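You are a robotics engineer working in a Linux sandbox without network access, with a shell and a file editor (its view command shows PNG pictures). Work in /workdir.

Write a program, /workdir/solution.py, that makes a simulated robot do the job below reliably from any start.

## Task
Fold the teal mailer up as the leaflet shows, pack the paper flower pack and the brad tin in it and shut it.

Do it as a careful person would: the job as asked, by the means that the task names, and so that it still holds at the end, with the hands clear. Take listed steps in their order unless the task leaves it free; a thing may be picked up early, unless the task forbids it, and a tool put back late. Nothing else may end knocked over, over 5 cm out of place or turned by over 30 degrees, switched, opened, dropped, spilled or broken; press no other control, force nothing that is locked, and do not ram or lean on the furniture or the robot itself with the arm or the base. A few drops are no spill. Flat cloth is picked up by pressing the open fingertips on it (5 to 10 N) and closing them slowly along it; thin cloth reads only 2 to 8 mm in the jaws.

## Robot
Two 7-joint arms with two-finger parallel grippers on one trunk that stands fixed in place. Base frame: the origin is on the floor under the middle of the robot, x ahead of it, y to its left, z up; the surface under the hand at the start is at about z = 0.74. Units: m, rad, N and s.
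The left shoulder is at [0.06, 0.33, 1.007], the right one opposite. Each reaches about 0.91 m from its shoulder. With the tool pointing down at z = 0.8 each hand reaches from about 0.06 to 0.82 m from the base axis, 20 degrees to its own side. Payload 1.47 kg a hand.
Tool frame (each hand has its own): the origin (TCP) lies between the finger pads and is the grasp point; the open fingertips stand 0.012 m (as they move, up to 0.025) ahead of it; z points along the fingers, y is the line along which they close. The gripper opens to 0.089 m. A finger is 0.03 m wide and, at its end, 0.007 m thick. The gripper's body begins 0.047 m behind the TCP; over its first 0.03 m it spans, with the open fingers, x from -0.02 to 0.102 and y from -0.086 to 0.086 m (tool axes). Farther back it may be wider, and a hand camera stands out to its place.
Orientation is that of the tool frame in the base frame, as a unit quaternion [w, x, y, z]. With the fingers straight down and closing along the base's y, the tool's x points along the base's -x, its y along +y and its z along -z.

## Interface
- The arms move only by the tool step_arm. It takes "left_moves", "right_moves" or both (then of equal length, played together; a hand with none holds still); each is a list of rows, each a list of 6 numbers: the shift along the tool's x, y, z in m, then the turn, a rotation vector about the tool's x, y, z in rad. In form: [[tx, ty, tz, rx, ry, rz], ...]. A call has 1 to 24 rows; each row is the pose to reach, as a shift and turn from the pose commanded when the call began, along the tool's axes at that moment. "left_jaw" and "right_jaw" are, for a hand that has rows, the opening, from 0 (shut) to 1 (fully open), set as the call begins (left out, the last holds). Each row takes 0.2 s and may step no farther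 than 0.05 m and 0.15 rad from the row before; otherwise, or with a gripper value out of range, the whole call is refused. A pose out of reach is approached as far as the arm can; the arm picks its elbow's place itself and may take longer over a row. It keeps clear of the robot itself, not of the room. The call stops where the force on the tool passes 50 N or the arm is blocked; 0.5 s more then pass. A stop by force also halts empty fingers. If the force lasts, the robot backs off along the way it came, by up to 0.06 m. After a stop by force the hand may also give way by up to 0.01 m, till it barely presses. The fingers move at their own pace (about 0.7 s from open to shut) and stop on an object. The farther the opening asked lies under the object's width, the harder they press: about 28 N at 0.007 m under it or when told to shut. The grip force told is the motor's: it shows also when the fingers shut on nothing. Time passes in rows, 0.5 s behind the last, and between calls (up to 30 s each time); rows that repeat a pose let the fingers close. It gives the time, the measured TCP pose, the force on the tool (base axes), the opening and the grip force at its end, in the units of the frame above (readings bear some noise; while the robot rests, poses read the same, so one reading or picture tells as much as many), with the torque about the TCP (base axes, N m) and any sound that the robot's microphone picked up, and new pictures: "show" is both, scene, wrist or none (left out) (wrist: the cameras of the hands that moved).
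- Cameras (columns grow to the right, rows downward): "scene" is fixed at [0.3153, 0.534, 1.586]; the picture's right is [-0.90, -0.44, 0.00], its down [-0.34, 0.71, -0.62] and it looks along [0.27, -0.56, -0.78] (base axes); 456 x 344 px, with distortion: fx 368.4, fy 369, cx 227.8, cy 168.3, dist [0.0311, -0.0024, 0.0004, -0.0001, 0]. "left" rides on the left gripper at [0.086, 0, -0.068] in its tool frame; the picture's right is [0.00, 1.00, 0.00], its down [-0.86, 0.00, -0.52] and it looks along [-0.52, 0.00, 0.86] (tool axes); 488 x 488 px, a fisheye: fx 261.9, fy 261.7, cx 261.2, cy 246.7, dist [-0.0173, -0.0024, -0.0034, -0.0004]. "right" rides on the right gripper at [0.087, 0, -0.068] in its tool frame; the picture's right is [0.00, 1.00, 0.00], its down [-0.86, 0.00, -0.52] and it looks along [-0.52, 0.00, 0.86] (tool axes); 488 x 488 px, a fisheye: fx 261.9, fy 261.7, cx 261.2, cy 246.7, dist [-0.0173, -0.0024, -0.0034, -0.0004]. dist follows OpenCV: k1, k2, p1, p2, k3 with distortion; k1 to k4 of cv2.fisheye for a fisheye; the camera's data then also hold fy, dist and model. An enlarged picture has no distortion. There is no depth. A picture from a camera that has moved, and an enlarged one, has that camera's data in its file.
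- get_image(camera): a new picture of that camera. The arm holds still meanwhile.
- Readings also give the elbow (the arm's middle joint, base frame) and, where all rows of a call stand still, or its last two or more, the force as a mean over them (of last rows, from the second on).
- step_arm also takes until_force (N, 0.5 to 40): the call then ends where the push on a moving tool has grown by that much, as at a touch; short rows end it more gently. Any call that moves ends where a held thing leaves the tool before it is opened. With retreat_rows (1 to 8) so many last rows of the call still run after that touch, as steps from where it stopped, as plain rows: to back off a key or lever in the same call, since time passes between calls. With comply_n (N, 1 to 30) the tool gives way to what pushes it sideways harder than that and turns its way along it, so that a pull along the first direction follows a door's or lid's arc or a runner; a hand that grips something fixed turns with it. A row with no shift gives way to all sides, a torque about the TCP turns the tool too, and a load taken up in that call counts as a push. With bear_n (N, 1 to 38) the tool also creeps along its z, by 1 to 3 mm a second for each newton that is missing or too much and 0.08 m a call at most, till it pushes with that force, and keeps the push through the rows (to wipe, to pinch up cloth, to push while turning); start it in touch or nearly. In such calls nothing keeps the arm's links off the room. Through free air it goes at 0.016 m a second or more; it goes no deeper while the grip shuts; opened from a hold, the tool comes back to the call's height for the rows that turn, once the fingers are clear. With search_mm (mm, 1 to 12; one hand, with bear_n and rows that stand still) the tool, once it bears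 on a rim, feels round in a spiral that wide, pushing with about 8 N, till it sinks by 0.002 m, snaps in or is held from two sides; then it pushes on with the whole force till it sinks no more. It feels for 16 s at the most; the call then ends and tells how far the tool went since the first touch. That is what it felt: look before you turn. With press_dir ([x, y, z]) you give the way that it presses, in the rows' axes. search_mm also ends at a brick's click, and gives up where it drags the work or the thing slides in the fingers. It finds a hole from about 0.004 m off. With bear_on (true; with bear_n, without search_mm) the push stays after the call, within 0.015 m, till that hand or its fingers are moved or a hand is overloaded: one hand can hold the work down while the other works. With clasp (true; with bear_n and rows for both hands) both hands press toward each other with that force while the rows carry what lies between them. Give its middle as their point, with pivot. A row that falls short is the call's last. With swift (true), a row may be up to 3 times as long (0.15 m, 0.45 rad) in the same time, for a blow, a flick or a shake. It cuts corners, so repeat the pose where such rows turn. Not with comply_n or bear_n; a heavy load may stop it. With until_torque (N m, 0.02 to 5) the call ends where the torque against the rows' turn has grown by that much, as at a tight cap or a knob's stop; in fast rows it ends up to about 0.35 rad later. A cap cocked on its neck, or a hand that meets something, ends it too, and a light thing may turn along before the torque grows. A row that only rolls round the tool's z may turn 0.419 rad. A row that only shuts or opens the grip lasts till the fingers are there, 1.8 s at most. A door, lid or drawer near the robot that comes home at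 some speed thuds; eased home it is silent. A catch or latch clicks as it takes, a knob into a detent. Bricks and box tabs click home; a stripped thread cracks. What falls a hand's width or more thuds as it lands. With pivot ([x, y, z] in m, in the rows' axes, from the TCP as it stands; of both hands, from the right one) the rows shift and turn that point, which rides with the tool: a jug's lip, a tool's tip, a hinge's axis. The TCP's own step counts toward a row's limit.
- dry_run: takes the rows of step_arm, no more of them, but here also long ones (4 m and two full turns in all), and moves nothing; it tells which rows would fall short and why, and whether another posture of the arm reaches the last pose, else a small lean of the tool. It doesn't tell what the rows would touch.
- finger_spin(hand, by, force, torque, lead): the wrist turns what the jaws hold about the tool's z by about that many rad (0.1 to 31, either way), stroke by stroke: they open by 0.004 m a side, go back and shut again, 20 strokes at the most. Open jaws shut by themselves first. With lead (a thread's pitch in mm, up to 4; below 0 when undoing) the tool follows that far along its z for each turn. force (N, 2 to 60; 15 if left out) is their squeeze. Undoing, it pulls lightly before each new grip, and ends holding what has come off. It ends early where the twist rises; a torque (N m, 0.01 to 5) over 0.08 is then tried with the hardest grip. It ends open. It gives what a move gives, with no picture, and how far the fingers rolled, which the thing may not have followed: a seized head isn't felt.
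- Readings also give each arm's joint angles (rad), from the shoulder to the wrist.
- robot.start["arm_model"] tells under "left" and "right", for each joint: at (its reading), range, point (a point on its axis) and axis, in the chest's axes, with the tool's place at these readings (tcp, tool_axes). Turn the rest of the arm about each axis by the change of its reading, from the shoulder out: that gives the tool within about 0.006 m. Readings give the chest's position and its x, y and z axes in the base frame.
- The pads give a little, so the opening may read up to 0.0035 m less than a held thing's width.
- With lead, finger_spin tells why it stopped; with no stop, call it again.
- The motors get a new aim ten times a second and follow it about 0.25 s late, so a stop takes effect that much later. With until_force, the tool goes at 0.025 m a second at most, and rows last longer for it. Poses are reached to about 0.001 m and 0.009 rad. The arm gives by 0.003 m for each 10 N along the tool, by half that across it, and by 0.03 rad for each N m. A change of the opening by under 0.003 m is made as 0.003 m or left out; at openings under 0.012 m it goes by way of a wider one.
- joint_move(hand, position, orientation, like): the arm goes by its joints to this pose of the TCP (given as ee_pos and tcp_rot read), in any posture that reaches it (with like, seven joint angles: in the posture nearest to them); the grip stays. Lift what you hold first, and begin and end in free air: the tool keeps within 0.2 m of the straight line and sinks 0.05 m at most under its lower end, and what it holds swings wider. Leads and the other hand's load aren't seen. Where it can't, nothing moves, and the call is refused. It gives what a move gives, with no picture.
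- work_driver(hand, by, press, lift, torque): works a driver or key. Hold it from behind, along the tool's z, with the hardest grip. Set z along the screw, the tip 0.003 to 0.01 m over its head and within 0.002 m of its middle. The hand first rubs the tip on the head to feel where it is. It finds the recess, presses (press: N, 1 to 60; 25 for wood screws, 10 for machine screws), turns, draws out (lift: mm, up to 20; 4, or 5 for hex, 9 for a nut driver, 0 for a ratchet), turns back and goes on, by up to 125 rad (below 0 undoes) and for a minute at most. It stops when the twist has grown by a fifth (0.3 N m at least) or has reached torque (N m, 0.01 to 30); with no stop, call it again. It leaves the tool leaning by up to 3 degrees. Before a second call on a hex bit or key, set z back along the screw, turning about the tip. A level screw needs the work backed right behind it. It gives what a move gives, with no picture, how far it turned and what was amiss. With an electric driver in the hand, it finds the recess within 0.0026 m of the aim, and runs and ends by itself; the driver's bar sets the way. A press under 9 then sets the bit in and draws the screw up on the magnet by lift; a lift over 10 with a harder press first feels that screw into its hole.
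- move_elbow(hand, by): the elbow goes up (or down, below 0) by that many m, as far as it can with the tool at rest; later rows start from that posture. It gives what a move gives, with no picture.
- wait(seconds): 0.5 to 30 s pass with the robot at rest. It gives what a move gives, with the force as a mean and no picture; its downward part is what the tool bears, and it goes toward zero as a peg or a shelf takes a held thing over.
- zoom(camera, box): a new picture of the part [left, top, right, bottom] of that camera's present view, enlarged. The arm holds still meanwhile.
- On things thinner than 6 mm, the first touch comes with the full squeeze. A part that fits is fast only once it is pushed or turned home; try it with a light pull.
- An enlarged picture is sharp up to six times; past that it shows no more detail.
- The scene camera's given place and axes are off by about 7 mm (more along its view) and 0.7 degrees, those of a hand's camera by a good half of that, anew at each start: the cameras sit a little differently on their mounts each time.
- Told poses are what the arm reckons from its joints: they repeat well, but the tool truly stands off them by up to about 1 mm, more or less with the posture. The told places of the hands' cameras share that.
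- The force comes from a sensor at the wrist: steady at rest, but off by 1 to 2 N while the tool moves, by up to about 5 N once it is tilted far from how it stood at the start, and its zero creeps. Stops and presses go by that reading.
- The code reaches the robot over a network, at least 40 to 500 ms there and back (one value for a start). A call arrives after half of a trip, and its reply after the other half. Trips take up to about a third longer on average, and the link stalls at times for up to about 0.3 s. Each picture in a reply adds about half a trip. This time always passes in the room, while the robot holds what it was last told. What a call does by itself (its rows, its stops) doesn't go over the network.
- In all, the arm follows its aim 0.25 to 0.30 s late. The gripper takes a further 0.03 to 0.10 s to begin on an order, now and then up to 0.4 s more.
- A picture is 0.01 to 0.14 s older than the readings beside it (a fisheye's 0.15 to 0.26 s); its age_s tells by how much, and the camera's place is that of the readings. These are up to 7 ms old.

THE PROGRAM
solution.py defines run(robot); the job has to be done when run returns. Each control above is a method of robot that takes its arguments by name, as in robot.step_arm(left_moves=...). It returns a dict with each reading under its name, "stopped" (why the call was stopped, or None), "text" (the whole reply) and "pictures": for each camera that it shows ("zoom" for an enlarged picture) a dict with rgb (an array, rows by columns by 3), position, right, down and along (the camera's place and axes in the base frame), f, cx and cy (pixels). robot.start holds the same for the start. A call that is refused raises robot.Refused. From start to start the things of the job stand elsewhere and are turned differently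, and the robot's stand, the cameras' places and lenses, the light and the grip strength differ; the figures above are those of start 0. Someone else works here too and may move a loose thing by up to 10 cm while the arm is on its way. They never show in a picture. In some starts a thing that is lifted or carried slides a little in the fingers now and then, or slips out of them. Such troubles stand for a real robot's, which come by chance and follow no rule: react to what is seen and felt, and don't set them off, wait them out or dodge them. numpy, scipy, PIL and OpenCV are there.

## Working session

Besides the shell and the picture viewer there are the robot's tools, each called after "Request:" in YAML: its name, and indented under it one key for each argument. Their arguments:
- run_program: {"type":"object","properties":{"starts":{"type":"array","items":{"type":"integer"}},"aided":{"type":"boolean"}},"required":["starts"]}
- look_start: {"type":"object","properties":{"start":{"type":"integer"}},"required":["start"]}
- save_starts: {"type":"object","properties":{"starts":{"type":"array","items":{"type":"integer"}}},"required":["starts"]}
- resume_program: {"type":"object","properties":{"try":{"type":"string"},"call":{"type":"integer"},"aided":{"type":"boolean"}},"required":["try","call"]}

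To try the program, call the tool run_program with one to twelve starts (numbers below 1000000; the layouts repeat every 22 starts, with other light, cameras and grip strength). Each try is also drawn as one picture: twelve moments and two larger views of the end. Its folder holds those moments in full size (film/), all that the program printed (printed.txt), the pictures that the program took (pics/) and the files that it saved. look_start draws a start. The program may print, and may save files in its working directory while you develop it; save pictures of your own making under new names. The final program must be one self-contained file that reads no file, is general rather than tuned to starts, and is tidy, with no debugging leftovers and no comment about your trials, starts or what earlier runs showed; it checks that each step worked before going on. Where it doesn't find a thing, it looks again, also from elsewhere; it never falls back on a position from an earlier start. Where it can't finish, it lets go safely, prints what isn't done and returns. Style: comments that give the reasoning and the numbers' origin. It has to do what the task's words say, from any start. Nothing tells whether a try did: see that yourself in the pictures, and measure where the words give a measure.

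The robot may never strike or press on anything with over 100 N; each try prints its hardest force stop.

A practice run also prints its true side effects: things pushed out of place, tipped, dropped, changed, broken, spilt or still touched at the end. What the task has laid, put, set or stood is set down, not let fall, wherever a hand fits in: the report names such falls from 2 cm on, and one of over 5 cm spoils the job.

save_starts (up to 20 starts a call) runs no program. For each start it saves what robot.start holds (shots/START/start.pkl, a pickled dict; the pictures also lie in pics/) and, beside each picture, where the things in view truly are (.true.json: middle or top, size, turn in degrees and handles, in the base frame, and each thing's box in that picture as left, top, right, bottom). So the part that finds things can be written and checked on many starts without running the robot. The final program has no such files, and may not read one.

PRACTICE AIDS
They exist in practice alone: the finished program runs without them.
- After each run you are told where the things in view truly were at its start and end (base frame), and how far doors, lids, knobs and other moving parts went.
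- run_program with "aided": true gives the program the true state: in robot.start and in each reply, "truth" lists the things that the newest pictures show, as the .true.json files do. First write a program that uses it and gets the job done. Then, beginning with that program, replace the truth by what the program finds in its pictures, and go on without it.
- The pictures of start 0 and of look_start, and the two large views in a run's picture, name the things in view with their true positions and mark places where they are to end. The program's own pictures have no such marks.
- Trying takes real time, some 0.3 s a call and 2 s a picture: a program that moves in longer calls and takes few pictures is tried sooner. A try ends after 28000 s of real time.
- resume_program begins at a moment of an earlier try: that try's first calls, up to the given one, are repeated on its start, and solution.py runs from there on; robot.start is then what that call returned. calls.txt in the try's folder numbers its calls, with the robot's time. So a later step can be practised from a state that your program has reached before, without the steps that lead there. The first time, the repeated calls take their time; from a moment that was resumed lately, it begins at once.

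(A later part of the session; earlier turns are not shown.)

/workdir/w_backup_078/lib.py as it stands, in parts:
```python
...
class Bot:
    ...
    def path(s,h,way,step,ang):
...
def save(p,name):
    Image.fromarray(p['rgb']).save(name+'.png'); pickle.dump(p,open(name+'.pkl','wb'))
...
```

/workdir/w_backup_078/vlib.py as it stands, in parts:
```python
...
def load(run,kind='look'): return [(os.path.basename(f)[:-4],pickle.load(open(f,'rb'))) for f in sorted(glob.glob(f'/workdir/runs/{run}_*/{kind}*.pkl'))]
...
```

View /workdir/runs/079_start3001/film.png

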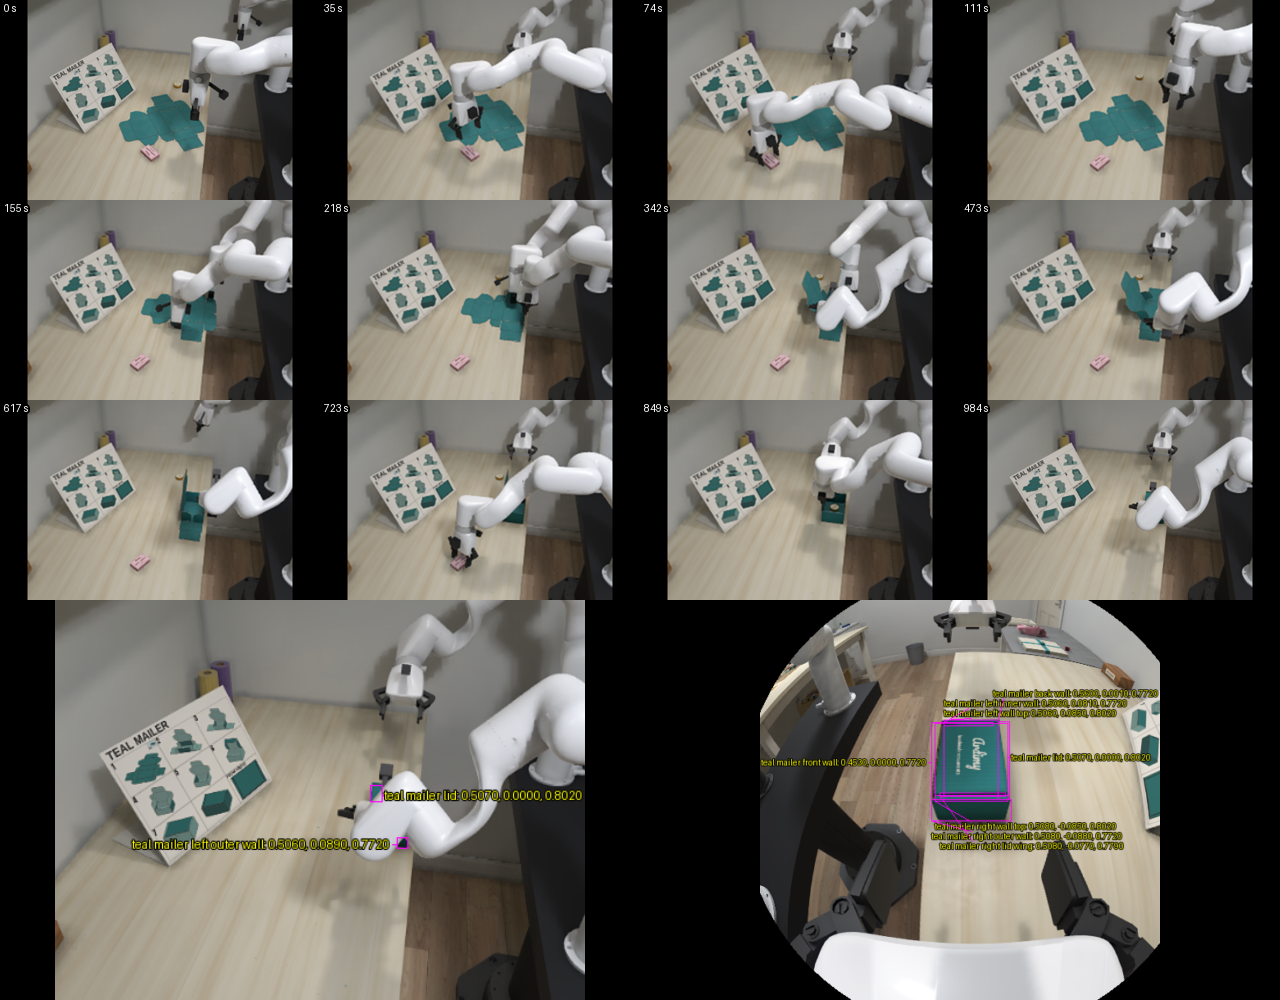

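```bash
cd /workdir; cat > w/t_end.py <<'E'
import sys,glob,json,os
import numpy as np
from PIL import Image,ImageDraw
run=sys.argv[1]
ds=sorted(glob.glob(f'runs/{run}_*'))
cells=[]
for d in ds:
    js=sorted(glob.glob(d+'/pics/*_right.json'))
    # the look into the tray: last right-hand picture from near the middle line, looking down
    tray=None
    for j in js:
        c=json.load(open(j))
        p=c['position']
        if abs(p[1])<0.08 and p[2]>1.0: tray=j
    a=Image.open(tray[:-5]+'.png').convert('RGB').crop((130,60,390,320)).resize((300,300),Image.LANCZOS) if tray else Image.new('RGB',(300,300))
    b=Image.open(js[-1][:-5]+'.png').convert('RGB').crop((130,70,390,330)).resize((300,300),Image.LANCZOS)
    im=Image.new('RGB',(600,300)); im.paste(a,(0,0)); im.paste(b,(300,0))
    ImageDraw.Draw(im).text((3,3),os.path.basename(d),fill=(255,255,0))
    cells.append(im)
cols=3
out=Image.new('RGB',(600*cols,300*((len(cells)+cols-1)//cols)))
for k,c in enumerate(cells): out.paste(c,(600*(k%cols),300*(k//cols)))
out.save(f'w/end_{run}.png')
E
python3 w/t_end.py 079; head -c 400 runs/079_start3001/pics/011_right.json; sed -n 1,50p runs/079_start3001/calls.txt | cut -c1-160
```

```text
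{"position": [0.4634, -0.1804, 1.1375], "right": [0.0002, 1.0, -0.0001], "down": [0.9601, -0.0002, 0.2795], "along": [0.2795, -0.0002, -0.9601], "f": 261.9, "cx": 261.2, "cy": 246.7, "fy": 261.7, "dist": [-0.0173, -0.0024, -0.0034, -0.0004], "model": "fisheye", "age_s": 0.236}1 2.0 s step_arm
2 3.5 s joint_move
3 4.8 s joint_move
4 7.4 s joint_move
5 10.0 s joint_move
6 12.7 s joint_move
7 15.9 s step_arm
8 16.0 s get_image
9 16.2 s get_image
10 18.2 s step_arm
11 19.6 s joint_move
12 20.9 s joint_move
13 22.2 s joint_move
14 23.6 s joint_move
15 25.2 s step_arm
16 25.4 s get_image
17 25.6 s get_image
18 28.2 s step_arm
19 29.7 s joint_move
20 31.1 s joint_move
21 34.2 s step_arm
22 35.3 s step_arm
23 35.4 s get_image
24 37.0 s step_arm
25 37.1 s get_image
26 38.7 s step_arm
27 41.2 s step_arm
28 43.2 s step_arm
29 44.5 s step_arm
30 46.0 s step_arm
31 47.1 s step_arm
32 48.5 s step_arm
33 51.2 s step_arm
34 53.0 s joint_move
35 54.9 s joint_move
36 55.8 s joint_move
37 57.5 s step_arm
38 57.7 s get_image
39 57.9 s get_image
40 60.5 s step_arm
41 61.9 s joint_move
42 63.3 s joint_move
43 66.4 s step_arm
44 67.5 s step_arm
45 67.6 s get_image
46 69.6 s step_arm
47 69.7 s get_image
48 71.2 s step_arm
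49 73.6 s step_arm
50 75.5 s step_arm
```

View /workdir/w/end_079.png

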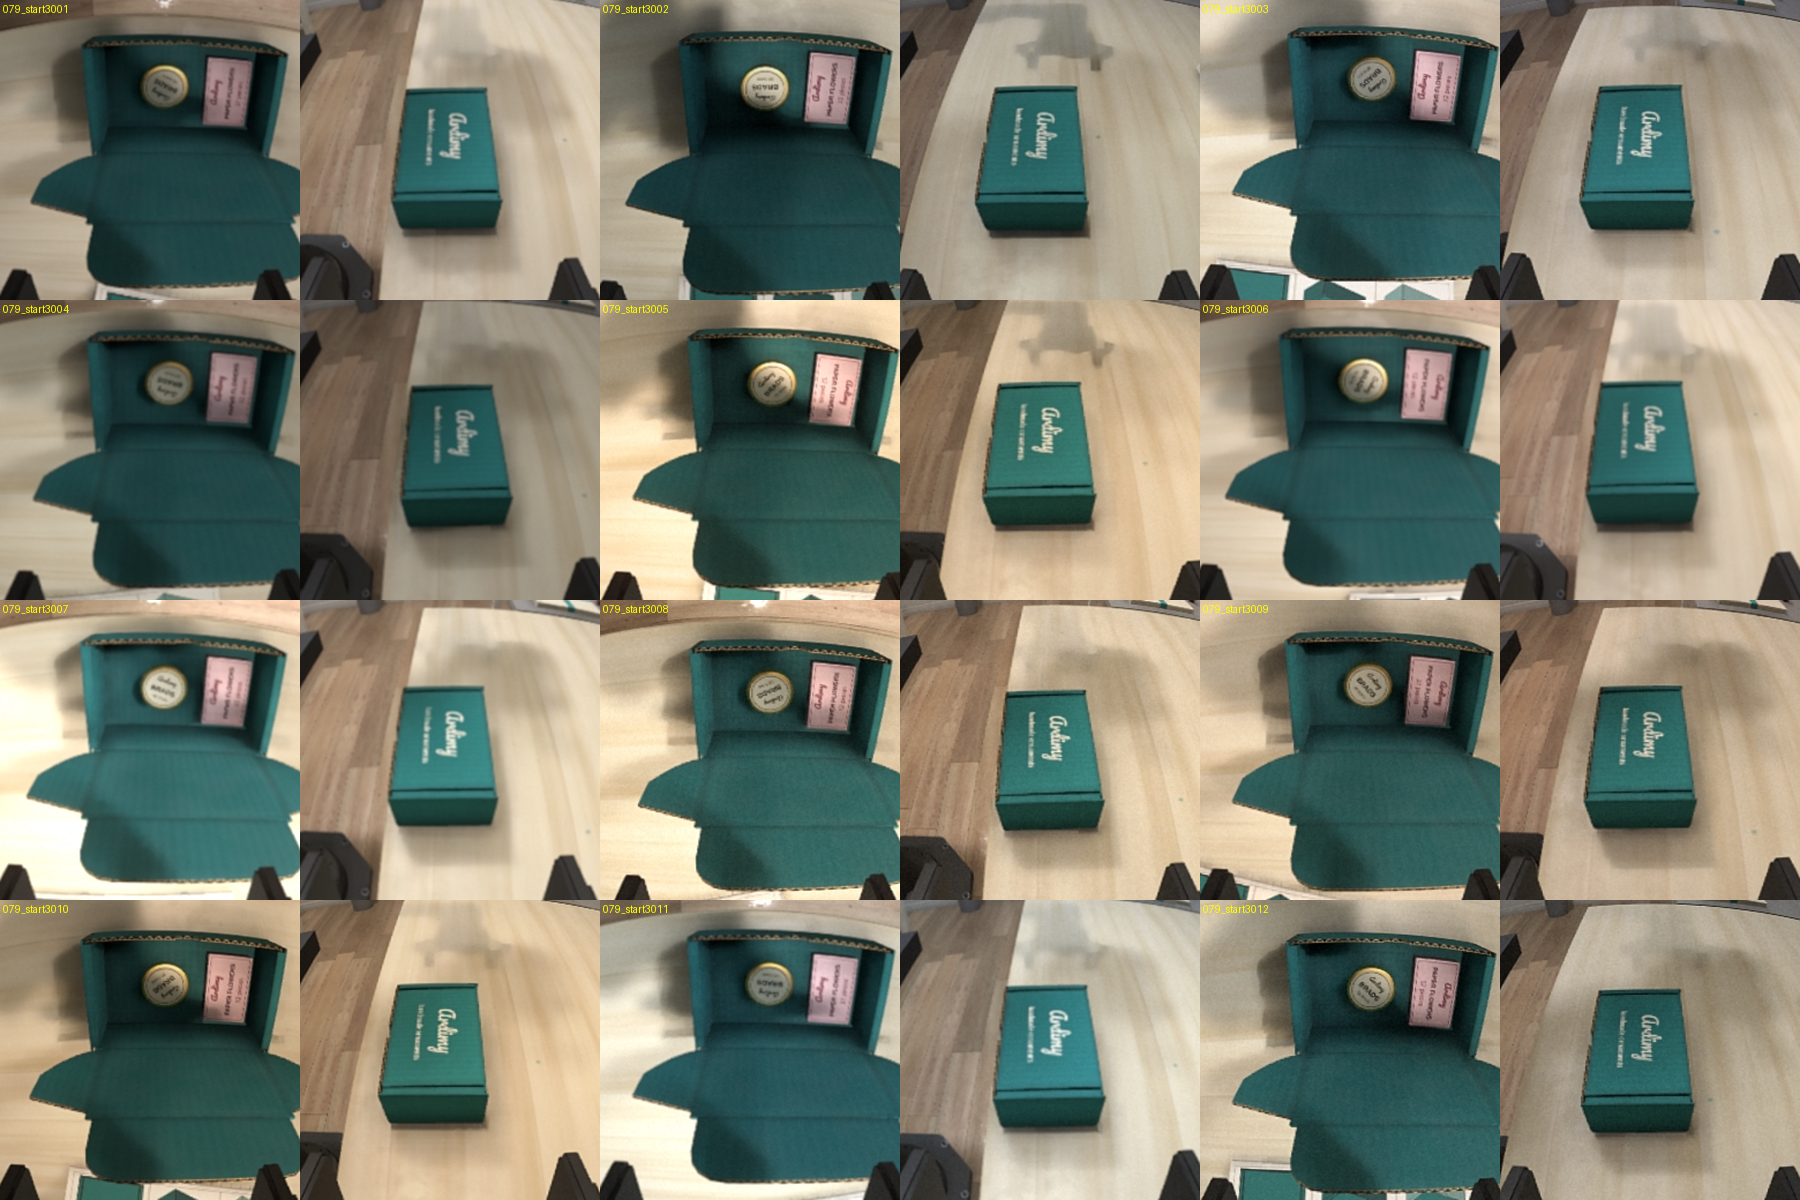

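Request:
run_program:
  starts: [3013,3014,3015,3016,3017,3018,3019,3020,3021,3022]
  aided: false

```text
start 3013: the program ran to its end; ended at 165 s after 97 calls; force stops 0; side effects: none; picture: runs/080_start3013/film.png
truly, at the start (base frame, m): teal mailer middle [0.531, -0.203, 0.741], turned -129.0 degrees; paper flower pack middle [0.49, 0.183, 0.749], turned 43.0 degrees; teal mailer inside top [0.534, -0.206, 0.743], turned -129.0 degrees; brad tin middle [0.563, -0.444, 0.749], turned 137.0 degrees; teal mailer right inner wall middle [0.414, -0.348, 0.741], turned to 0.0 degrees (shut 90.0, open 0.0); teal mailer left front ear middle [0.534, -0.067, 0.741], turned to -0.0 degrees (shut 90.0, open 0.0); teal mailer right wall top middle [0.435, -0.322, 0.741], turned to 0.0 degrees (shut 90.0, open 0.0); teal mailer right back ear middle [0.527, -0.34, 0.741], turned to 0.0 degrees (shut 90.0, open 0.0); teal mailer right outer wall middle [0.456, -0.296, 0.741], turned to -0.0 degrees (shut 90.0, open 0.0); teal mailer right lid wing middle [0.598, -0.385, 0.741], turned to 0.0 degrees (shut 90.0, open 0.0); teal mailer front wall middle [0.465, -0.151, 0.741], turned to 0.0 degrees (shut 90.0, open 0.0); teal mailer left outer wall middle [0.605, -0.111, 0.741], turned to -0.0 degrees (shut 90.0, open 0.0); teal mailer left wall top middle [0.627, -0.084, 0.741], turned to 0.0 degrees (shut 90.0, open 0.0); teal mailer left inner wall middle [0.648, -0.059, 0.741], turned to 0.0 degrees (shut 90.0, open 0.0); teal mailer right front ear middle [0.398, -0.236, 0.741], turned to -0.0 degrees (shut 90.0, open 0.0); teal mailer back wall middle [0.596, -0.256, 0.741], turned to -0.0 degrees (shut 90.0, open 0.0)
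truly, at the end (base frame, m): teal mailer middle [0.536, 0.013, 0.742], turned -140.0 degrees; paper flower pack middle [0.61, 0.31, 0.749], turned 60.0 degrees; teal mailer inside top [0.539, 0.01, 0.743], turned -140.0 degrees; brad tin middle [0.6, -0.478, 0.749], turned 137.0 degrees; teal mailer right lid wing middle [0.567, -0.179, 0.742], turned to 0.0 degrees (shut 90.0, open 0.0); teal mailer right back ear middle [0.506, -0.12, 0.742], turned to 0.0 degrees (shut 90.0, open 0.0); teal mailer right inner wall middle [0.393, -0.106, 0.742], turned to 0.0 degrees (shut 90.0, open 0.0); teal mailer left front ear middle [0.567, 0.146, 0.742], turned to -0.0 degrees (shut 90.0, open 0.0); teal mailer right wall top middle [0.419, -0.085, 0.742], turned to 0.0 degrees (shut 90.0, open 0.0); teal mailer front wall middle [0.483, 0.077, 0.742], turned to -0.1 degrees (shut 90.0, open 0.0); teal mailer right outer wall middle [0.445, -0.063, 0.742], turned to 0.0 degrees (shut 90.0, open 0.0); teal mailer lid middle [0.643, -0.115, 0.741], turned to 0.0 degrees (shut 90.0, open 0.0); teal mailer right front ear middle [0.4, 0.007, 0.742], turned to 0.0 degrees (shut 90.0, open 0.0); teal mailer left outer wall middle [0.628, 0.089, 0.742], turned to 0.0 degrees (shut 90.0, open 0.0); teal mailer back wall middle [0.59, -0.052, 0.741], turned to 0.0 degrees (shut 90.0, open 0.0); teal mailer left wall top middle [0.654, 0.11, 0.742], turned to 0.0 degrees (shut 90.0, open 0.0)
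truly, parts that move: teal mailer right inner wall turns from 90 (shut) to 0 (open) degrees: 0 at the start, 0 to 0 on the way, 0 at the end; teal mailer left front ear turns from 90 (shut) to 0 (open) degrees: -0 at the start, -0.1 to -0 on the way, -0 at the end; teal mailer right wall top turns from 90 (shut) to 0 (open) degrees: 0 at the start, 0 to 0 on the way, 0 at the end; teal mailer right back ear turns from 90 (shut) to 0 (open) degrees: 0 at the start, 0 to 0 on the way, 0 at the end; teal mailer right outer wall turns from 90 (shut) to 0 (open) degrees: -0 at the start, -0 to -0 on the way, 0 at the end; teal mailer right lid wing turns from 90 (shut) to 0 (open) degrees: 0 at the start, 0 to 0 on the way, 0 at the end; teal mailer front wall turns from 90 (shut) to 0 (open) degrees: 0 at the start, -0.2 to 0 on the way, -0.1 at the end; teal mailer left outer wall turns from 90 (shut) to 0 (open) degrees: -0 at the start, -0 to -0 on the way, 0 at the end
Stopped, because the mailer can't be made out any more.  Not done: front wall up, back wall up, left ears in, right ears in, right side wall locked, left side wall locked, paper flower pack packed, brad tin packed, flap creased, flap tucked in, lid shut.

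start 3014: the program ran to its end; ended at 1174 s after 597 calls; force stops 0; side effects: none; picture: runs/080_start3014/film.png
truly, at the start (base frame, m): teal mailer middle [0.506, -0.006, 0.741], turned -128.0 degrees; paper flower pack middle [0.597, 0.325, 0.749], turned 5.0 degrees; teal mailer inside top [0.509, -0.009, 0.743], turned -128.0 degrees; brad tin middle [0.549, -0.319, 0.749], turned -174.0 degrees; teal mailer left front ear middle [0.507, 0.13, 0.741], turned to -0.0 degrees (shut 90.0, open 0.0); teal mailer front wall middle [0.44, 0.045, 0.741], turned to 0.0 degrees (shut 90.0, open 0.0); teal mailer left outer wall middle [0.579, 0.088, 0.741], turned to -0.0 degrees (shut 90.0, open 0.0); teal mailer right inner wall middle [0.391, -0.153, 0.741], turned to 0.0 degrees (shut 90.0, open 0.0); teal mailer left wall top middle [0.6, 0.114, 0.741], turned to 0.0 degrees (shut 90.0, open 0.0); teal mailer right wall top middle [0.412, -0.127, 0.741], turned to 0.0 degrees (shut 90.0, open 0.0); teal mailer left inner wall middle [0.62, 0.141, 0.741], turned to 0.0 degrees (shut 90.0, open 0.0); teal mailer right outer wall middle [0.433, -0.1, 0.741], turned to -0.0 degrees (shut 90.0, open 0.0); teal mailer right back ear middle [0.504, -0.143, 0.741], turned to 0.0 degrees (shut 90.0, open 0.0); teal mailer right front ear middle [0.374, -0.041, 0.741], turned to -0.0 degrees (shut 90.0, open 0.0); teal mailer right lid wing middle [0.576, -0.187, 0.741], turned to 0.0 degrees (shut 90.0, open 0.0); teal mailer left back ear middle [0.637, 0.029, 0.741], turned to 0.0 degrees (shut 90.0, open 0.0)
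truly, at the end (base frame, m): teal mailer left wall top middle [0.494, 0.087, 0.803], turned to 88.0 degrees (shut 90.0, open 0.0); teal mailer right wall top middle [0.494, -0.084, 0.803], turned to 87.5 degrees (shut 90.0, open 0.0); teal mailer left outer wall middle [0.493, 0.09, 0.772], turned to 89.5 degrees (shut 90.0, open 0.0); teal mailer left lid wing middle [0.494, 0.079, 0.78], turned to 88.9 degrees (shut 90.0, open 0.0); teal mailer right outer wall middle [0.494, -0.087, 0.772], turned to 89.5 degrees (shut 90.0, open 0.0); teal mailer right lid wing middle [0.495, -0.076, 0.78], turned to 88.9 degrees (shut 90.0, open 0.0); teal mailer left inner wall middle [0.494, 0.083, 0.773], turned to 91.3 degrees (shut 90.0, open 0.0); teal mailer right inner wall middle [0.494, -0.08, 0.773], turned to 91.8 degrees (shut 90.0, open 0.0); teal mailer lid middle [0.494, 0.001, 0.802], turned to 89.4 degrees (shut 90.0, open 0.0); teal mailer back wall middle [0.547, 0.002, 0.772], turned to 91.3 degrees (shut 90.0, open 0.0); teal mailer tuck flap middle [0.443, 0.001, 0.774], turned to 90.2 degrees (shut 90.0, open 0.0); teal mailer front wall middle [0.44, 0.001, 0.772], turned to 89.1 degrees (shut 90.0, open 0.0)
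truly, parts that move: teal mailer left front ear turns from 90 (shut) to 0 (open) degrees: -0 at the start, -0.1 to 172 on the way, 89.5 at the end; teal mailer front wall turns from 90 (shut) to 0 (open) degrees: 0 at the start, 0 to 90.7 on the way, 89.1 at the end; teal mailer left outer wall turns from 90 (shut) to 0 (open) degrees: -0 at the start, -1.5 to 90.4 on the way, 89.5 at the end; teal mailer right inner wall turns from 90 (shut) to 0 (open) degrees: 0 at the start, 0 to 108.8 on the way, 91.8 at the end; teal mailer left wall top turns from 90 (shut) to 0 (open) degrees: 0 at the start, 0 to 98.5 on the way, 88 at the end; teal mailer right wall top turns from 90 (shut) to 0 (open) degrees: 0 at the start, 0 to 99 on the way, 87.5 at the end; teal mailer left inner wall turns from 90 (shut) to 0 (open) degrees: 0 at the start, 0 to 109.5 on the way, 91.3 at the end; teal mailer right outer wall turns from 90 (shut) to 0 (open) degrees: -0 at the start, -0 to 90.4 on the way, 89.5 at the end
paper flower pack packed: stopped in row 9 (left hand): the held thing left the tool; the commanded pose is now the measured one

start 3015: the program ran to its end; ended at 883 s after 501 calls; force stops 0; side effects: none; picture: runs/080_start3015/film.png
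truly, at the start (base frame, m): teal mailer middle [0.594, -0.072, 0.741], turned -82.0 degrees; paper flower pack middle [0.668, 0.239, 0.749], turned -163.0 degrees; teal mailer inside top [0.598, -0.072, 0.743], turned -82.0 degrees; brad tin middle [0.671, -0.35, 0.749], turned 155.0 degrees; teal mailer right front ear middle [0.528, -0.192, 0.741], turned to -0.0 degrees (shut 90.0, open 0.0); teal mailer front wall middle [0.511, -0.085, 0.741], turned to 0.0 degrees (shut 90.0, open 0.0); teal mailer right wall top middle [0.616, -0.224, 0.741], turned to 0.0 degrees (shut 90.0, open 0.0); teal mailer right outer wall middle [0.612, -0.19, 0.741], turned to -0.0 degrees (shut 90.0, open 0.0); teal mailer right inner wall middle [0.621, -0.257, 0.741], turned to 0.0 degrees (shut 90.0, open 0.0); teal mailer right back ear middle [0.692, -0.168, 0.741], turned to 0.0 degrees (shut 90.0, open 0.0); teal mailer left front ear middle [0.497, 0.023, 0.741], turned to -0.0 degrees (shut 90.0, open 0.0); teal mailer back wall middle [0.678, -0.06, 0.741], turned to -0.0 degrees (shut 90.0, open 0.0); teal mailer left outer wall middle [0.577, 0.045, 0.741], turned to -0.0 degrees (shut 90.0, open 0.0)
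truly, at the end (base frame, m): teal mailer left wall top middle [0.507, 0.087, 0.803], turned to 88.3 degrees (shut 90.0, open 0.0); teal mailer right wall top middle [0.511, -0.084, 0.803], turned to 87.6 degrees (shut 90.0, open 0.0); teal mailer left outer wall middle [0.507, 0.09, 0.772], turned to 89.5 degrees (shut 90.0, open 0.0); teal mailer right outer wall middle [0.511, -0.087, 0.772], turned to 89.5 degrees (shut 90.0, open 0.0); teal mailer left lid wing middle [0.508, 0.079, 0.779], turned to 88.9 degrees (shut 90.0, open 0.0); teal mailer right lid wing middle [0.511, -0.076, 0.779], turned to 88.9 degrees (shut 90.0, open 0.0); teal mailer left inner wall middle [0.507, 0.083, 0.773], turned to 91.1 degrees (shut 90.0, open 0.0); teal mailer right inner wall middle [0.511, -0.08, 0.773], turned to 91.7 degrees (shut 90.0, open 0.0); teal mailer lid middle [0.509, 0.001, 0.802], turned to 89.7 degrees (shut 90.0, open 0.0); teal mailer back wall middle [0.562, 0.003, 0.772], turned to 91.3 degrees (shut 90.0, open 0.0); teal mailer tuck flap middle [0.458, 0.0, 0.774], turned to 89.9 degrees (shut 90.0, open 0.0); teal mailer front wall middle [0.455, 0.0, 0.772], turned to 89.1 degrees (shut 90.0, open 0.0)
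truly, parts that move: teal mailer right front ear turns from 90 (shut) to 0 (open) degrees: -0 at the start, -0 to 172 on the way, 89.5 at the end; teal mailer front wall turns from 90 (shut) to 0 (open) degrees: 0 at the start, -0.2 to 95.6 on the way, 89.1 at the end; teal mailer right wall top turns from 90 (shut) to 0 (open) degrees: 0 at the start, 0 to 99 on the way, 87.6 at the end; teal mailer right outer wall turns from 90 (shut) to 0 (open) degrees: -0 at the start, -0 to 90.4 on the way, 89.5 at the end; teal mailer right inner wall turns from 90 (shut) to 0 (open) degrees: 0 at the start, 0 to 109.5 on the way, 91.7 at the end; teal mailer right back ear turns from 90 (shut) to 0 (open) degrees: 0 at the start, 0 to 172 on the way, 89.5 at the end; teal mailer left front ear turns from 90 (shut) to 0 (open) degrees: -0 at the start, -0.1 to 172 on the way, 89.5 at the end; teal mailer back wall turns from 90 (shut) to 0 (open) degrees: -0 at the start, -1 to 136.8 on the way, 91.3 at the end

start 3016: the program ran to its end; ended at 895 s after 501 calls; force stops 0; side effects: none; picture: runs/080_start3016/film.png
truly, at the start (base frame, m): teal mailer middle [0.536, -0.095, 0.741], turned -91.0 degrees; paper flower pack middle [0.587, 0.312, 0.749], turned -121.0 degrees; teal mailer inside top [0.54, -0.095, 0.743], turned -91.0 degrees; brad tin middle [0.602, -0.366, 0.749], turned 33.0 degrees; teal mailer right front ear middle [0.451, -0.202, 0.741], turned to -0.0 degrees (shut 90.0, open 0.0); teal mailer right inner wall middle [0.531, -0.281, 0.741], turned to 0.0 degrees (shut 90.0, open 0.0); teal mailer right wall top middle [0.532, -0.248, 0.741], turned to 0.0 degrees (shut 90.0, open 0.0); teal mailer left inner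 wall middle [0.54, 0.091, 0.741], turned to 0.0 degrees (shut 90.0, open 0.0); teal mailer left wall top middle [0.539, 0.057, 0.741], turned to 0.0 degrees (shut 90.0, open 0.0); teal mailer right outer wall middle [0.533, -0.214, 0.741], turned to -0.0 degrees (shut 90.0, open 0.0); teal mailer left front ear middle [0.456, 0.015, 0.741], turned to -0.0 degrees (shut 90.0, open 0.0); teal mailer left outer wall middle [0.538, 0.024, 0.741], turned to -0.0 degrees (shut 90.0, open 0.0); teal mailer left back ear middle [0.621, 0.011, 0.741], turned to 0.0 degrees (shut 90.0, open 0.0); teal mailer front wall middle [0.452, -0.093, 0.741], turned to 0.0 degrees (shut 90.0, open 0.0); teal mailer right back ear middle [0.616, -0.206, 0.741], turned to 0.0 degrees (shut 90.0, open 0.0); teal mailer back wall middle [0.62, -0.097, 0.741], turned to -0.0 degrees (shut 90.0, open 0.0)
truly, at the end (base frame, m): teal mailer right wall top middle [0.495, -0.086, 0.803], turned to 90.0 degrees (shut 90.0, open 0.0); teal mailer left wall top middle [0.491, 0.085, 0.802], turned to 91.9 degrees (shut 90.0, open 0.0); teal mailer right outer wall middle [0.495, -0.089, 0.772], turned to 89.5 degrees (shut 90.0, open 0.0); teal mailer left outer wall middle [0.491, 0.088, 0.772], turned to 89.6 degrees (shut 90.0, open 0.0); teal mailer right lid wing middle [0.495, -0.078, 0.779], turned to 88.9 degrees (shut 90.0, open 0.0); teal mailer left lid wing middle [0.492, 0.077, 0.779], turned to 88.9 degrees (shut 90.0, open 0.0); teal mailer right inner wall middle [0.494, -0.082, 0.773], turned to 89.3 degrees (shut 90.0, open 0.0); teal mailer left inner wall middle [0.491, 0.081, 0.772], turned to 87.4 degrees (shut 90.0, open 0.0); teal mailer lid middle [0.493, 0.0, 0.802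], turned to 89.7 degrees (shut 90.0, open 0.0); teal mailer back wall middle [0.546, 0.001, 0.772], turned to 91.3 degrees (shut 90.0, open 0.0); teal mailer front wall middle [0.439, -0.002, 0.772], turned to 89.1 degrees (shut 90.0, open 0.0)
truly, parts that move: teal mailer right front ear turns from 90 (shut) to 0 (open) degrees: -0 at the start, -0 to 172 on the way, 89.5 at the end; teal mailer right inner wall turns from 90 (shut) to 0 (open) degrees: 0 at the start, 0 to 109.4 on the way, 89.3 at the end; teal mailer right wall top turns from 90 (shut) to 0 (open) degrees: 0 at the start, 0 to 99 on the way, 90 at the end; teal mailer left inner wall turns from 90 (shut) to 0 (open) degrees: 0 at the start, 0 to 108.5 on the way, 87.4 at the end; teal mailer left wall top turns from 90 (shut) to 0 (open) degrees: 0 at the start, 0 to 99.3 on the way, 91.9 at the end; teal mailer right outer wall turns from 90 (shut) to 0 (open) degrees: -0 at the start, -0 to 90.4 on the way, 89.5 at the end; teal mailer left front ear turns from 90 (shut) to 0 (open) degrees: -0 at the start, -0.1 to 172 on the way, 89.5 at the end; teal mailer left outer wall turns from 90 (shut) to 0 (open) degrees: -0 at the start, -1.2 to 90.4 on the way, 89.6 at the end

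start 3017: the program ran to its end; ended at 1022 s after 582 calls; force stops 0; side effects: none; picture: runs/080_start3017/film.png
truly, at the start (base frame, m): teal mailer middle [0.556, -0.163, 0.741], turned -101.0 degrees; paper flower pack middle [0.634, 0.274, 0.749], turned -11.0 degrees; teal mailer inside top [0.56, -0.164, 0.743], turned -101.0 degrees; brad tin middle [0.655, -0.373, 0.749], turned 40.0 degrees; teal mailer right front ear middle [0.454, -0.254, 0.741], turned to -0.0 degrees (shut 90.0, open 0.0); teal mailer right inner wall middle [0.521, -0.346, 0.741], turned to 0.0 degrees (shut 90.0, open 0.0); teal mailer left front ear middle [0.495, -0.041, 0.741], turned to -0.0 degrees (shut 90.0, open 0.0); teal mailer right wall top middle [0.527, -0.314, 0.741], turned to 0.0 degrees (shut 90.0, open 0.0); teal mailer left inner wall middle [0.591, 0.019, 0.741], turned to 0.0 degrees (shut 90.0, open 0.0); teal mailer right outer wall middle [0.533, -0.28, 0.741], turned to -0.0 degrees (shut 90.0, open 0.0); teal mailer left wall top middle [0.585, -0.013, 0.741], turned to 0.0 degrees (shut 90.0, open 0.0); teal mailer left outer wall middle [0.578, -0.046, 0.741], turned to -0.0 degrees (shut 90.0, open 0.0); teal mailer front wall middle [0.474, -0.148, 0.741], turned to 0.0 degrees (shut 90.0, open 0.0); teal mailer right back ear middle [0.617, -0.285, 0.741], turned to 0.0 degrees (shut 90.0, open 0.0); teal mailer left back ear middle [0.657, -0.072, 0.741], turned to 0.0 degrees (shut 90.0, open 0.0); teal mailer back wall middle [0.639, -0.179, 0.741], turned to -0.0 degrees (shut 90.0, open 0.0)
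truly, at the end (base frame, m): teal mailer right wall top middle [0.509, -0.085, 0.803], turned to 89.0 degrees (shut 90.0, open 0.0); teal mailer left wall top middle [0.507, 0.085, 0.803], turned to 90.4 degrees (shut 90.0, open 0.0); teal mailer right outer wall middle [0.509, -0.089, 0.772], turned to 89.5 degrees (shut 90.0, open 0.0); teal mailer left outer wall middle [0.507, 0.088, 0.772], turned to 89.5 degrees (shut 90.0, open 0.0); teal mailer right lid wing middle [0.51, -0.077, 0.778], turned to 88.9 degrees (shut 90.0, open 0.0); teal mailer left lid wing middle [0.508, 0.077, 0.778], turned to 88.9 degrees (shut 90.0, open 0.0); teal mailer right inner wall middle [0.509, -0.081, 0.773], turned to 90.4 degrees (shut 90.0, open 0.0); teal mailer left inner wall middle [0.507, 0.081, 0.772], turned to 89.0 degrees (shut 90.0, open 0.0); teal mailer lid middle [0.508, 0.0, 0.801], turned to 90.9 degrees (shut 90.0, open 0.0); teal mailer back wall middle [0.561, 0.001, 0.772], turned to 91.3 degrees (shut 90.0, open 0.0); teal mailer front wall middle [0.454, -0.001, 0.772], turned to 89.1 degrees (shut 90.0, open 0.0)
truly, parts that move: teal mailer right front ear turns from 90 (shut) to 0 (open) degrees: -0 at the start, -0 to 172 on the way, 89.5 at the end; teal mailer right inner wall turns from 90 (shut) to 0 (open) degrees: 0 at the start, 0 to 109 on the way, 90.4 at the end; teal mailer left front ear turns from 90 (shut) to 0 (open) degrees: -0 at the start, -0.2 to 172 on the way, 89.5 at the end; teal mailer right wall top turns from 90 (shut) to 0 (open) degrees: 0 at the start, 0 to 99.2 on the way, 89 at the end; teal mailer left inner wall turns from 90 (shut) to 0 (open) degrees: 0 at the start, 0 to 108.2 on the way, 89 at the end;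 teal mailer right outer wall turns from 90 (shut) to 0 (open) degrees: -0 at the start, -0 to 90.4 on the way, 89.5 at the end; teal mailer left wall top turns from 90 (shut) to 0 (open) degrees: 0 at the start, 0 to 98.9 on the way, 90.4 at the end; teal mailer left outer wall turns from 90 (shut) to 0 (open) degrees: -0 at the start, -1.4 to 90.4 on the way, 89.5 at the end
brad tin packed: stopped in row 5 (right hand): the held thing left the tool; the commanded pose is now the measured one

start 3018: the program ran to its end; ended at 1074 s after 509 calls; force stops 0; side effects: none; picture: runs/080_start3018/film.png
truly, at the start (base frame, m): teal mailer middle [0.553, -0.062, 0.741], turned -104.0 degrees; paper flower pack middle [0.612, 0.23, 0.749], turned 126.0 degrees; teal mailer inside top [0.557, -0.063, 0.743], turned -104.0 degrees; brad tin middle [0.639, -0.376, 0.749], turned -65.0 degrees; teal mailer left front ear middle [0.499, 0.063, 0.741], turned to -0.0 degrees (shut 90.0, open 0.0); teal mailer left inner wall middle [0.599, 0.119, 0.741], turned to 0.0 degrees (shut 90.0, open 0.0); teal mailer left wall top middle [0.59, 0.086, 0.741], turned to 0.0 degrees (shut 90.0, open 0.0); teal mailer left outer wall middle [0.582, 0.054, 0.741], turned to -0.0 degrees (shut 90.0, open 0.0); teal mailer front wall middle [0.472, -0.041, 0.741], turned to 0.0 degrees (shut 90.0, open 0.0); teal mailer right front ear middle [0.446, -0.147, 0.741], turned to -0.0 degrees (shut 90.0, open 0.0); teal mailer right inner wall middle [0.508, -0.242, 0.741], turned to 0.0 degrees (shut 90.0, open 0.0); teal mailer right wall top middle [0.516, -0.21, 0.741], turned to 0.0 degrees (shut 90.0, open 0.0); teal mailer right outer wall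 middle [0.524, -0.177, 0.741], turned to -0.0 degrees (shut 90.0, open 0.0); teal mailer left back ear middle [0.66, 0.023, 0.741], turned to 0.0 degrees (shut 90.0, open 0.0); teal mailer right back ear middle [0.607, -0.187, 0.741], turned to 0.0 degrees (shut 90.0, open 0.0); teal mailer back wall middle [0.635, -0.082, 0.741], turned to -0.0 degrees (shut 90.0, open 0.0)
truly, at the end (base frame, m): teal mailer right wall top middle [0.516, -0.085, 0.802], turned to 91.7 degrees (shut 90.0, open 0.0); teal mailer left wall top middle [0.513, 0.085, 0.803], turned to 88.5 degrees (shut 90.0, open 0.0); teal mailer right outer wall middle [0.516, -0.089, 0.772], turned to 89.6 degrees (shut 90.0, open 0.0); teal mailer left outer wall middle [0.513, 0.088, 0.772], turned to 89.5 degrees (shut 90.0, open 0.0); teal mailer right lid wing middle [0.517, -0.077, 0.778], turned to 89.0 degrees (shut 90.0, open 0.0); teal mailer left lid wing middle [0.514, 0.077, 0.778], turned to 89.0 degrees (shut 90.0, open 0.0); teal mailer right inner wall middle [0.516, -0.081, 0.772], turned to 87.6 degrees (shut 90.0, open 0.0); teal mailer left inner wall middle [0.513, 0.081, 0.773], turned to 90.9 degrees (shut 90.0, open 0.0); teal mailer lid middle [0.515, 0.0, 0.801], turned to 90.9 degrees (shut 90.0, open 0.0); teal mailer front wall middle [0.46, -0.001, 0.772], turned to 89.2 degrees (shut 90.0, open 0.0); teal mailer back wall middle [0.567, 0.001, 0.772], turned to 91.2 degrees (shut 90.0, open 0.0)
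truly, parts that move: teal mailer left front ear turns from 90 (shut) to 0 (open) degrees: -0 at the start, -0 to 172 on the way, 89.5 at the end; teal mailer left inner wall turns from 90 (shut) to 0 (open) degrees: 0 at the start, 0 to 109.4 on the way, 90.9 at the end; teal mailer left wall top turns from 90 (shut) to 0 (open) degrees: 0 at the start, 0 to 99.2 on the way, 88.5 at the end; teal mailer left outer wall turns from 90 (shut) to 0 (open) degrees: -0 at the start, -1.5 to 90.4 on the way, 89.5 at the end; teal mailer front wall turns from 90 (shut) to 0 (open) degrees: 0 at the start, 0 to 92.5 on the way, 89.2 at the end; teal mailer right front ear turns from 90 (shut) to 0 (open) degrees: -0 at the start, -0 to 172 on the way, 89.5 at the end; teal mailer right inner wall turns from 90 (shut) to 0 (open) degrees: 0 at the start, 0 to 99.5 on the way, 87.6 at the end; teal mailer right wall top turns from 90 (shut) to 0 (open) degrees: 0 at the start, 0 to 98.4 on the way, 91.7 at the end

start 3019: the program ran to its end; ended at 1120 s after 549 calls; force stops 0; side effects: none; picture: runs/080_start3019/film.png
truly, at the start (base frame, m): teal mailer middle [0.485, 0.025, 0.741], turned -62.0 degrees; paper flower pack middle [0.522, 0.246, 0.749], turned 61.0 degrees; teal mailer inside top [0.488, 0.027, 0.743], turned -62.0 degrees; brad tin middle [0.56, -0.325, 0.749], turned -125.0 degrees; teal mailer left back ear middle [0.507, 0.159, 0.741], turned to 0.0 degrees (shut 90.0, open 0.0); teal mailer left wall top middle [0.414, 0.16, 0.741], turned to 0.0 degrees (shut 90.0, open 0.0); teal mailer left inner wall middle [0.398, 0.19, 0.741], turned to 0.0 degrees (shut 90.0, open 0.0); teal mailer left outer wall middle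 [0.429, 0.13, 0.741], turned to -0.0 degrees (shut 90.0, open 0.0); teal mailer left lid wing middle [0.586, 0.191, 0.741], turned to 0.0 degrees (shut 90.0, open 0.0); teal mailer right front ear middle [0.462, -0.109, 0.741], turned to -0.0 degrees (shut 90.0, open 0.0); teal mailer back wall middle [0.559, 0.064, 0.741], turned to -0.0 degrees (shut 90.0, open 0.0); teal mailer left front ear middle [0.361, 0.082, 0.741], turned to -0.0 degrees (shut 90.0, open 0.0); teal mailer lid middle [0.632, 0.103, 0.741], turned to -0.0 degrees (shut 90.0, open 0.0); teal mailer right wall top middle [0.556, -0.11, 0.741], turned to 0.0 degrees (shut 90.0, open 0.0); teal mailer right outer wall middle [0.54, -0.08, 0.741], turned to -0.0 degrees (shut 90.0, open 0.0); teal mailer right inner wall middle [0.572, -0.14, 0.741], turned to 0.0 degrees (shut 90.0, open 0.0)
truly, at the end (base frame, m): teal mailer left wall top middle [0.492, 0.086, 0.803], turned to 89.4 degrees (shut 90.0, open 0.0); teal mailer right wall top middle [0.493, -0.084, 0.803], turned to 88.6 degrees (shut 90.0, open 0.0); teal mailer left outer wall middle [0.492, 0.09, 0.772], turned to 89.5 degrees (shut 90.0, open 0.0); teal mailer left lid wing middle [0.492, 0.079, 0.779], turned to 88.9 degrees (shut 90.0, open 0.0); teal mailer right outer wall middle [0.493, -0.087, 0.772], turned to 89.5 degrees (shut 90.0, open 0.0); teal mailer right lid wing middle [0.493, -0.076, 0.779], turned to 88.9 degrees (shut 90.0, open 0.0); teal mailer left inner wall middle [0.492, 0.083, 0.773], turned to 90.0 degrees (shut 90.0, open 0.0); teal mailer right inner wall middle [0.493, -0.08, 0.773], turned to 90.7 degrees (shut 90.0, open 0.0); teal mailer lid middle [0.493, 0.001, 0.802], turned to 89.8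 degrees (shut 90.0, open 0.0); teal mailer back wall middle [0.545, 0.002, 0.772], turned to 91.2 degrees (shut 90.0, open 0.0); teal mailer front wall middle [0.438, 0.001, 0.772], turned to 89.2 degrees (shut 90.0, open 0.0); mailer leaflet middle [0.9, -0.1, 0.873], turned -86.0 degrees
truly, parts that move: teal mailer left back ear turns from 90 (shut) to 0 (open) degrees: 0 at the start, -0.2 to 172 on the way, 89.5 at the end; teal mailer left wall top turns from 90 (shut) to 0 (open) degrees: 0 at the start, 0 to 99.1 on the way, 89.4 at the end; teal mailer left inner wall turns from 90 (shut) to 0 (open) degrees: 0 at the start, 0 to 109.8 on the way, 90 at the end; teal mailer left outer wall turns from 90 (shut) to 0 (open) degrees: -0 at the start, -1.1 to 90.4 on the way, 89.5 at the end; teal mailer left lid wing turns from 90 (shut) to 0 (open) degrees: 0 at the start, -0.6 to 91.9 on the way, 88.9 at the end; teal mailer right front ear turns from 90 (shut) to 0 (open) degrees: -0 at the start, -0.2 to 172 on the way, 89.5 at the end; teal mailer back wall turns from 90 (shut) to 0 (open) degrees: -0 at the start, -0 to 136.4 on the way, 91.2 at the end; teal mailer left front ear turns from 90 (shut) to 0 (open) degrees: -0 at the start, -0.1 to 172 on the way, 89.5 at the end

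start 3020: the program ran to its end; ended at 933 s after 501 calls; force stops 0; side effects: none; picture: runs/080_start3020/film.png
truly, at the start (base frame, m): teal mailer middle [0.585, 0.125, 0.741], turned -60.0 degrees; paper flower pack middle [0.625, 0.369, 0.749], turned 77.0 degrees; teal mailer inside top [0.588, 0.127, 0.743], turned -60.0 degrees; brad tin middle [0.651, -0.275, 0.749], turned -106.0 degrees; teal mailer right front ear middle [0.568, -0.01, 0.741], turned to -0.0 degrees (shut 90.0, open 0.0); teal mailer right wall top middle [0.662, -0.007, 0.741], turned to 0.0 degrees (shut 90.0, open 0.0); teal mailer left front ear middle [0.459, 0.177, 0.741], turned to -0.0 degrees (shut 90.0, open 0.0); teal mailer front wall middle [0.512, 0.083, 0.741], turned to 0.0 degrees (shut 90.0, open 0.0); teal mailer right inner wall middle [0.678, -0.036, 0.741], turned to 0.0 degrees (shut 90.0, open 0.0); teal mailer right outer wall middle [0.645, 0.022, 0.741], turned to -0.0 degrees (shut 90.0, open 0.0); teal mailer left wall top middle [0.508, 0.257, 0.741], turned to 0.0 degrees (shut 90.0, open 0.0); teal mailer left inner wall middle [0.491, 0.286, 0.741], turned to 0.0 degrees (shut 90.0, open 0.0); teal mailer left outer wall middle [0.525, 0.228, 0.741], turned to -0.0 degrees (shut 90.0, open 0.0); teal mailer left back ear middle [0.602, 0.26, 0.741], turned to 0.0 degrees (shut 90.0, open 0.0); teal mailer right back ear middle [0.711, 0.073, 0.741], turned to 0.0 degrees (shut 90.0, open 0.0); teal mailer back wall middle [0.658, 0.167, 0.741], turned to -0.0 degrees (shut 90.0, open 0.0)
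truly, at the end (base frame, m): teal mailer right wall top middle [0.509, -0.086, 0.803], turned to 89.6 degrees (shut 90.0, open 0.0); teal mailer left wall top middle [0.506, 0.084, 0.803], turned to 87.8 degrees (shut 90.0, open 0.0); teal mailer right outer wall middle [0.509, -0.089, 0.772], turned to 89.5 degrees (shut 90.0, open 0.0); teal mailer left outer wall middle [0.506, 0.088, 0.772], turned to 89.5 degrees (shut 90.0, open 0.0); teal mailer right lid wing middle [0.509, -0.078, 0.779], turned to 88.9 degrees (shut 90.0, open 0.0); teal mailer left lid wing middle [0.507, 0.077, 0.779], turned to 88.9 degrees (shut 90.0, open 0.0); teal mailer right inner wall middle [0.509, -0.082, 0.773], turned to 89.8 degrees (shut 90.0, open 0.0); teal mailer left inner wall middle [0.506, 0.08, 0.773], turned to 91.5 degrees (shut 90.0, open 0.0); teal mailer lid middle [0.508, -0.001, 0.801], turned to 90.1 degrees (shut 90.0, open 0.0); teal mailer back wall middle [0.56, 0.0, 0.772], turned to 91.3 degrees (shut 90.0, open 0.0); teal mailer front wall middle [0.454, -0.002, 0.772], turned to 89.1 degrees (shut 90.0, open 0.0)
truly, parts that move: teal mailer right front ear turns from 90 (shut) to 0 (open) degrees: -0 at the start, -0 to 172 on the way, 89.5 at the end; teal mailer right wall top turns from 90 (shut) to 0 (open) degrees: 0 at the start, 0 to 99.2 on the way, 89.6 at the end; teal mailer left front ear turns from 90 (shut) to 0 (open) degrees: -0 at the start, -0 to 172 on the way, 89.5 at the end; teal mailer front wall turns from 90 (shut) to 0 (open) degrees: 0 at the start, 0 to 92.6 on the way, 89.1 at the end; teal mailer right inner wall turns from 90 (shut) to 0 (open) degrees: 0 at the start, 0 to 109.8 on the way, 89.8 at the end; teal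 mailer right outer wall turns from 90 (shut) to 0 (open) degrees: -0 at the start, -0 to 90.4 on the way, 89.5 at the end; teal mailer left wall top turns from 90 (shut) to 0 (open) degrees: 0 at the start, 0 to 99.1 on the way, 87.8 at the end; teal mailer left inner wall turns from 90 (shut) to 0 (open) degrees: 0 at the start, 0 to 109.9 on the way, 91.5 at the end

start 3021: the program ran to its end; ended at 1054 s after 518 calls; force stops 0; side effects: none; picture: runs/080_start3021/film.png
truly, at the start (base frame, m): teal mailer middle [0.551, -0.014, 0.741], turned -106.0 degrees; paper flower pack middle [0.539, 0.272, 0.749], turned -165.0 degrees; teal mailer inside top [0.555, -0.015, 0.743], turned -106.0 degrees; brad tin middle [0.574, -0.402, 0.749], turned -27.0 degrees; teal mailer right inner wall middle [0.501, -0.193, 0.741], turned to 0.0 degrees (shut 90.0, open 0.0); teal mailer right wall top middle [0.51, -0.161, 0.741], turned to 0.0 degrees (shut 90.0, open 0.0); teal mailer right front ear middle [0.442, -0.096, 0.741], turned to -0.0 degrees (shut 90.0, open 0.0); teal mailer right outer wall middle [0.519, -0.128, 0.741], turned to -0.0 degrees (shut 90.0, open 0.0); teal mailer right back ear middle [0.601, -0.14, 0.741], turned to 0.0 degrees (shut 90.0, open 0.0); teal mailer front wall middle [0.47, 0.009, 0.741], turned to 0.0 degrees (shut 90.0, open 0.0); teal mailer left front ear middle [0.5, 0.113, 0.741], turned to -0.0 degrees (shut 90.0, open 0.0); teal mailer back wall middle [0.632, -0.036, 0.741], turned to -0.0 degrees (shut 90.0, open 0.0); teal mailer right lid wing middle [0.685, -0.154, 0.741], turned to 0.0 degrees (shut 90.0, open 0.0); teal mailer left outer wall middle [0.583, 0.101, 0.741],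 turned to -0.0 degrees (shut 90.0, open 0.0); teal mailer left wall top middle [0.592, 0.134, 0.741], turned to 0.0 degrees (shut 90.0, open 0.0); teal mailer left inner wall middle [0.601, 0.166, 0.741], turned to 0.0 degrees (shut 90.0, open 0.0)
truly, at the end (base frame, m): teal mailer left wall top middle [0.492, 0.089, 0.803], turned to 88.2 degrees (shut 90.0, open 0.0); teal mailer right wall top middle [0.494, -0.081, 0.803], turned to 86.0 degrees (shut 90.0, open 0.0); teal mailer left outer wall middle [0.492, 0.092, 0.772], turned to 89.5 degrees (shut 90.0, open 0.0); teal mailer left lid wing middle [0.493, 0.081, 0.779], turned to 88.9 degrees (shut 90.0, open 0.0); teal mailer left inner wall middle [0.492, 0.085, 0.773], turned to 91.1 degrees (shut 90.0, open 0.0); teal mailer right outer wall middle [0.494, -0.085, 0.772], turned to 89.6 degrees (shut 90.0, open 0.0); teal mailer right lid wing middle [0.494, -0.073, 0.779], turned to 88.9 degrees (shut 90.0, open 0.0); teal mailer right inner wall middle [0.494, -0.077, 0.773], turned to 93.3 degrees (shut 90.0, open 0.0); teal mailer lid middle [0.493, 0.004, 0.802], turned to 89.8 degrees (shut 90.0, open 0.0); teal mailer back wall middle [0.546, 0.005, 0.772], turned to 91.2 degrees (shut 90.0, open 0.0); teal mailer front wall middle [0.439, 0.003, 0.772], turned to 89.1 degrees (shut 90.0, open 0.0); mailer leaflet middle [0.933, -0.13, 0.873], turned -94.0 degrees
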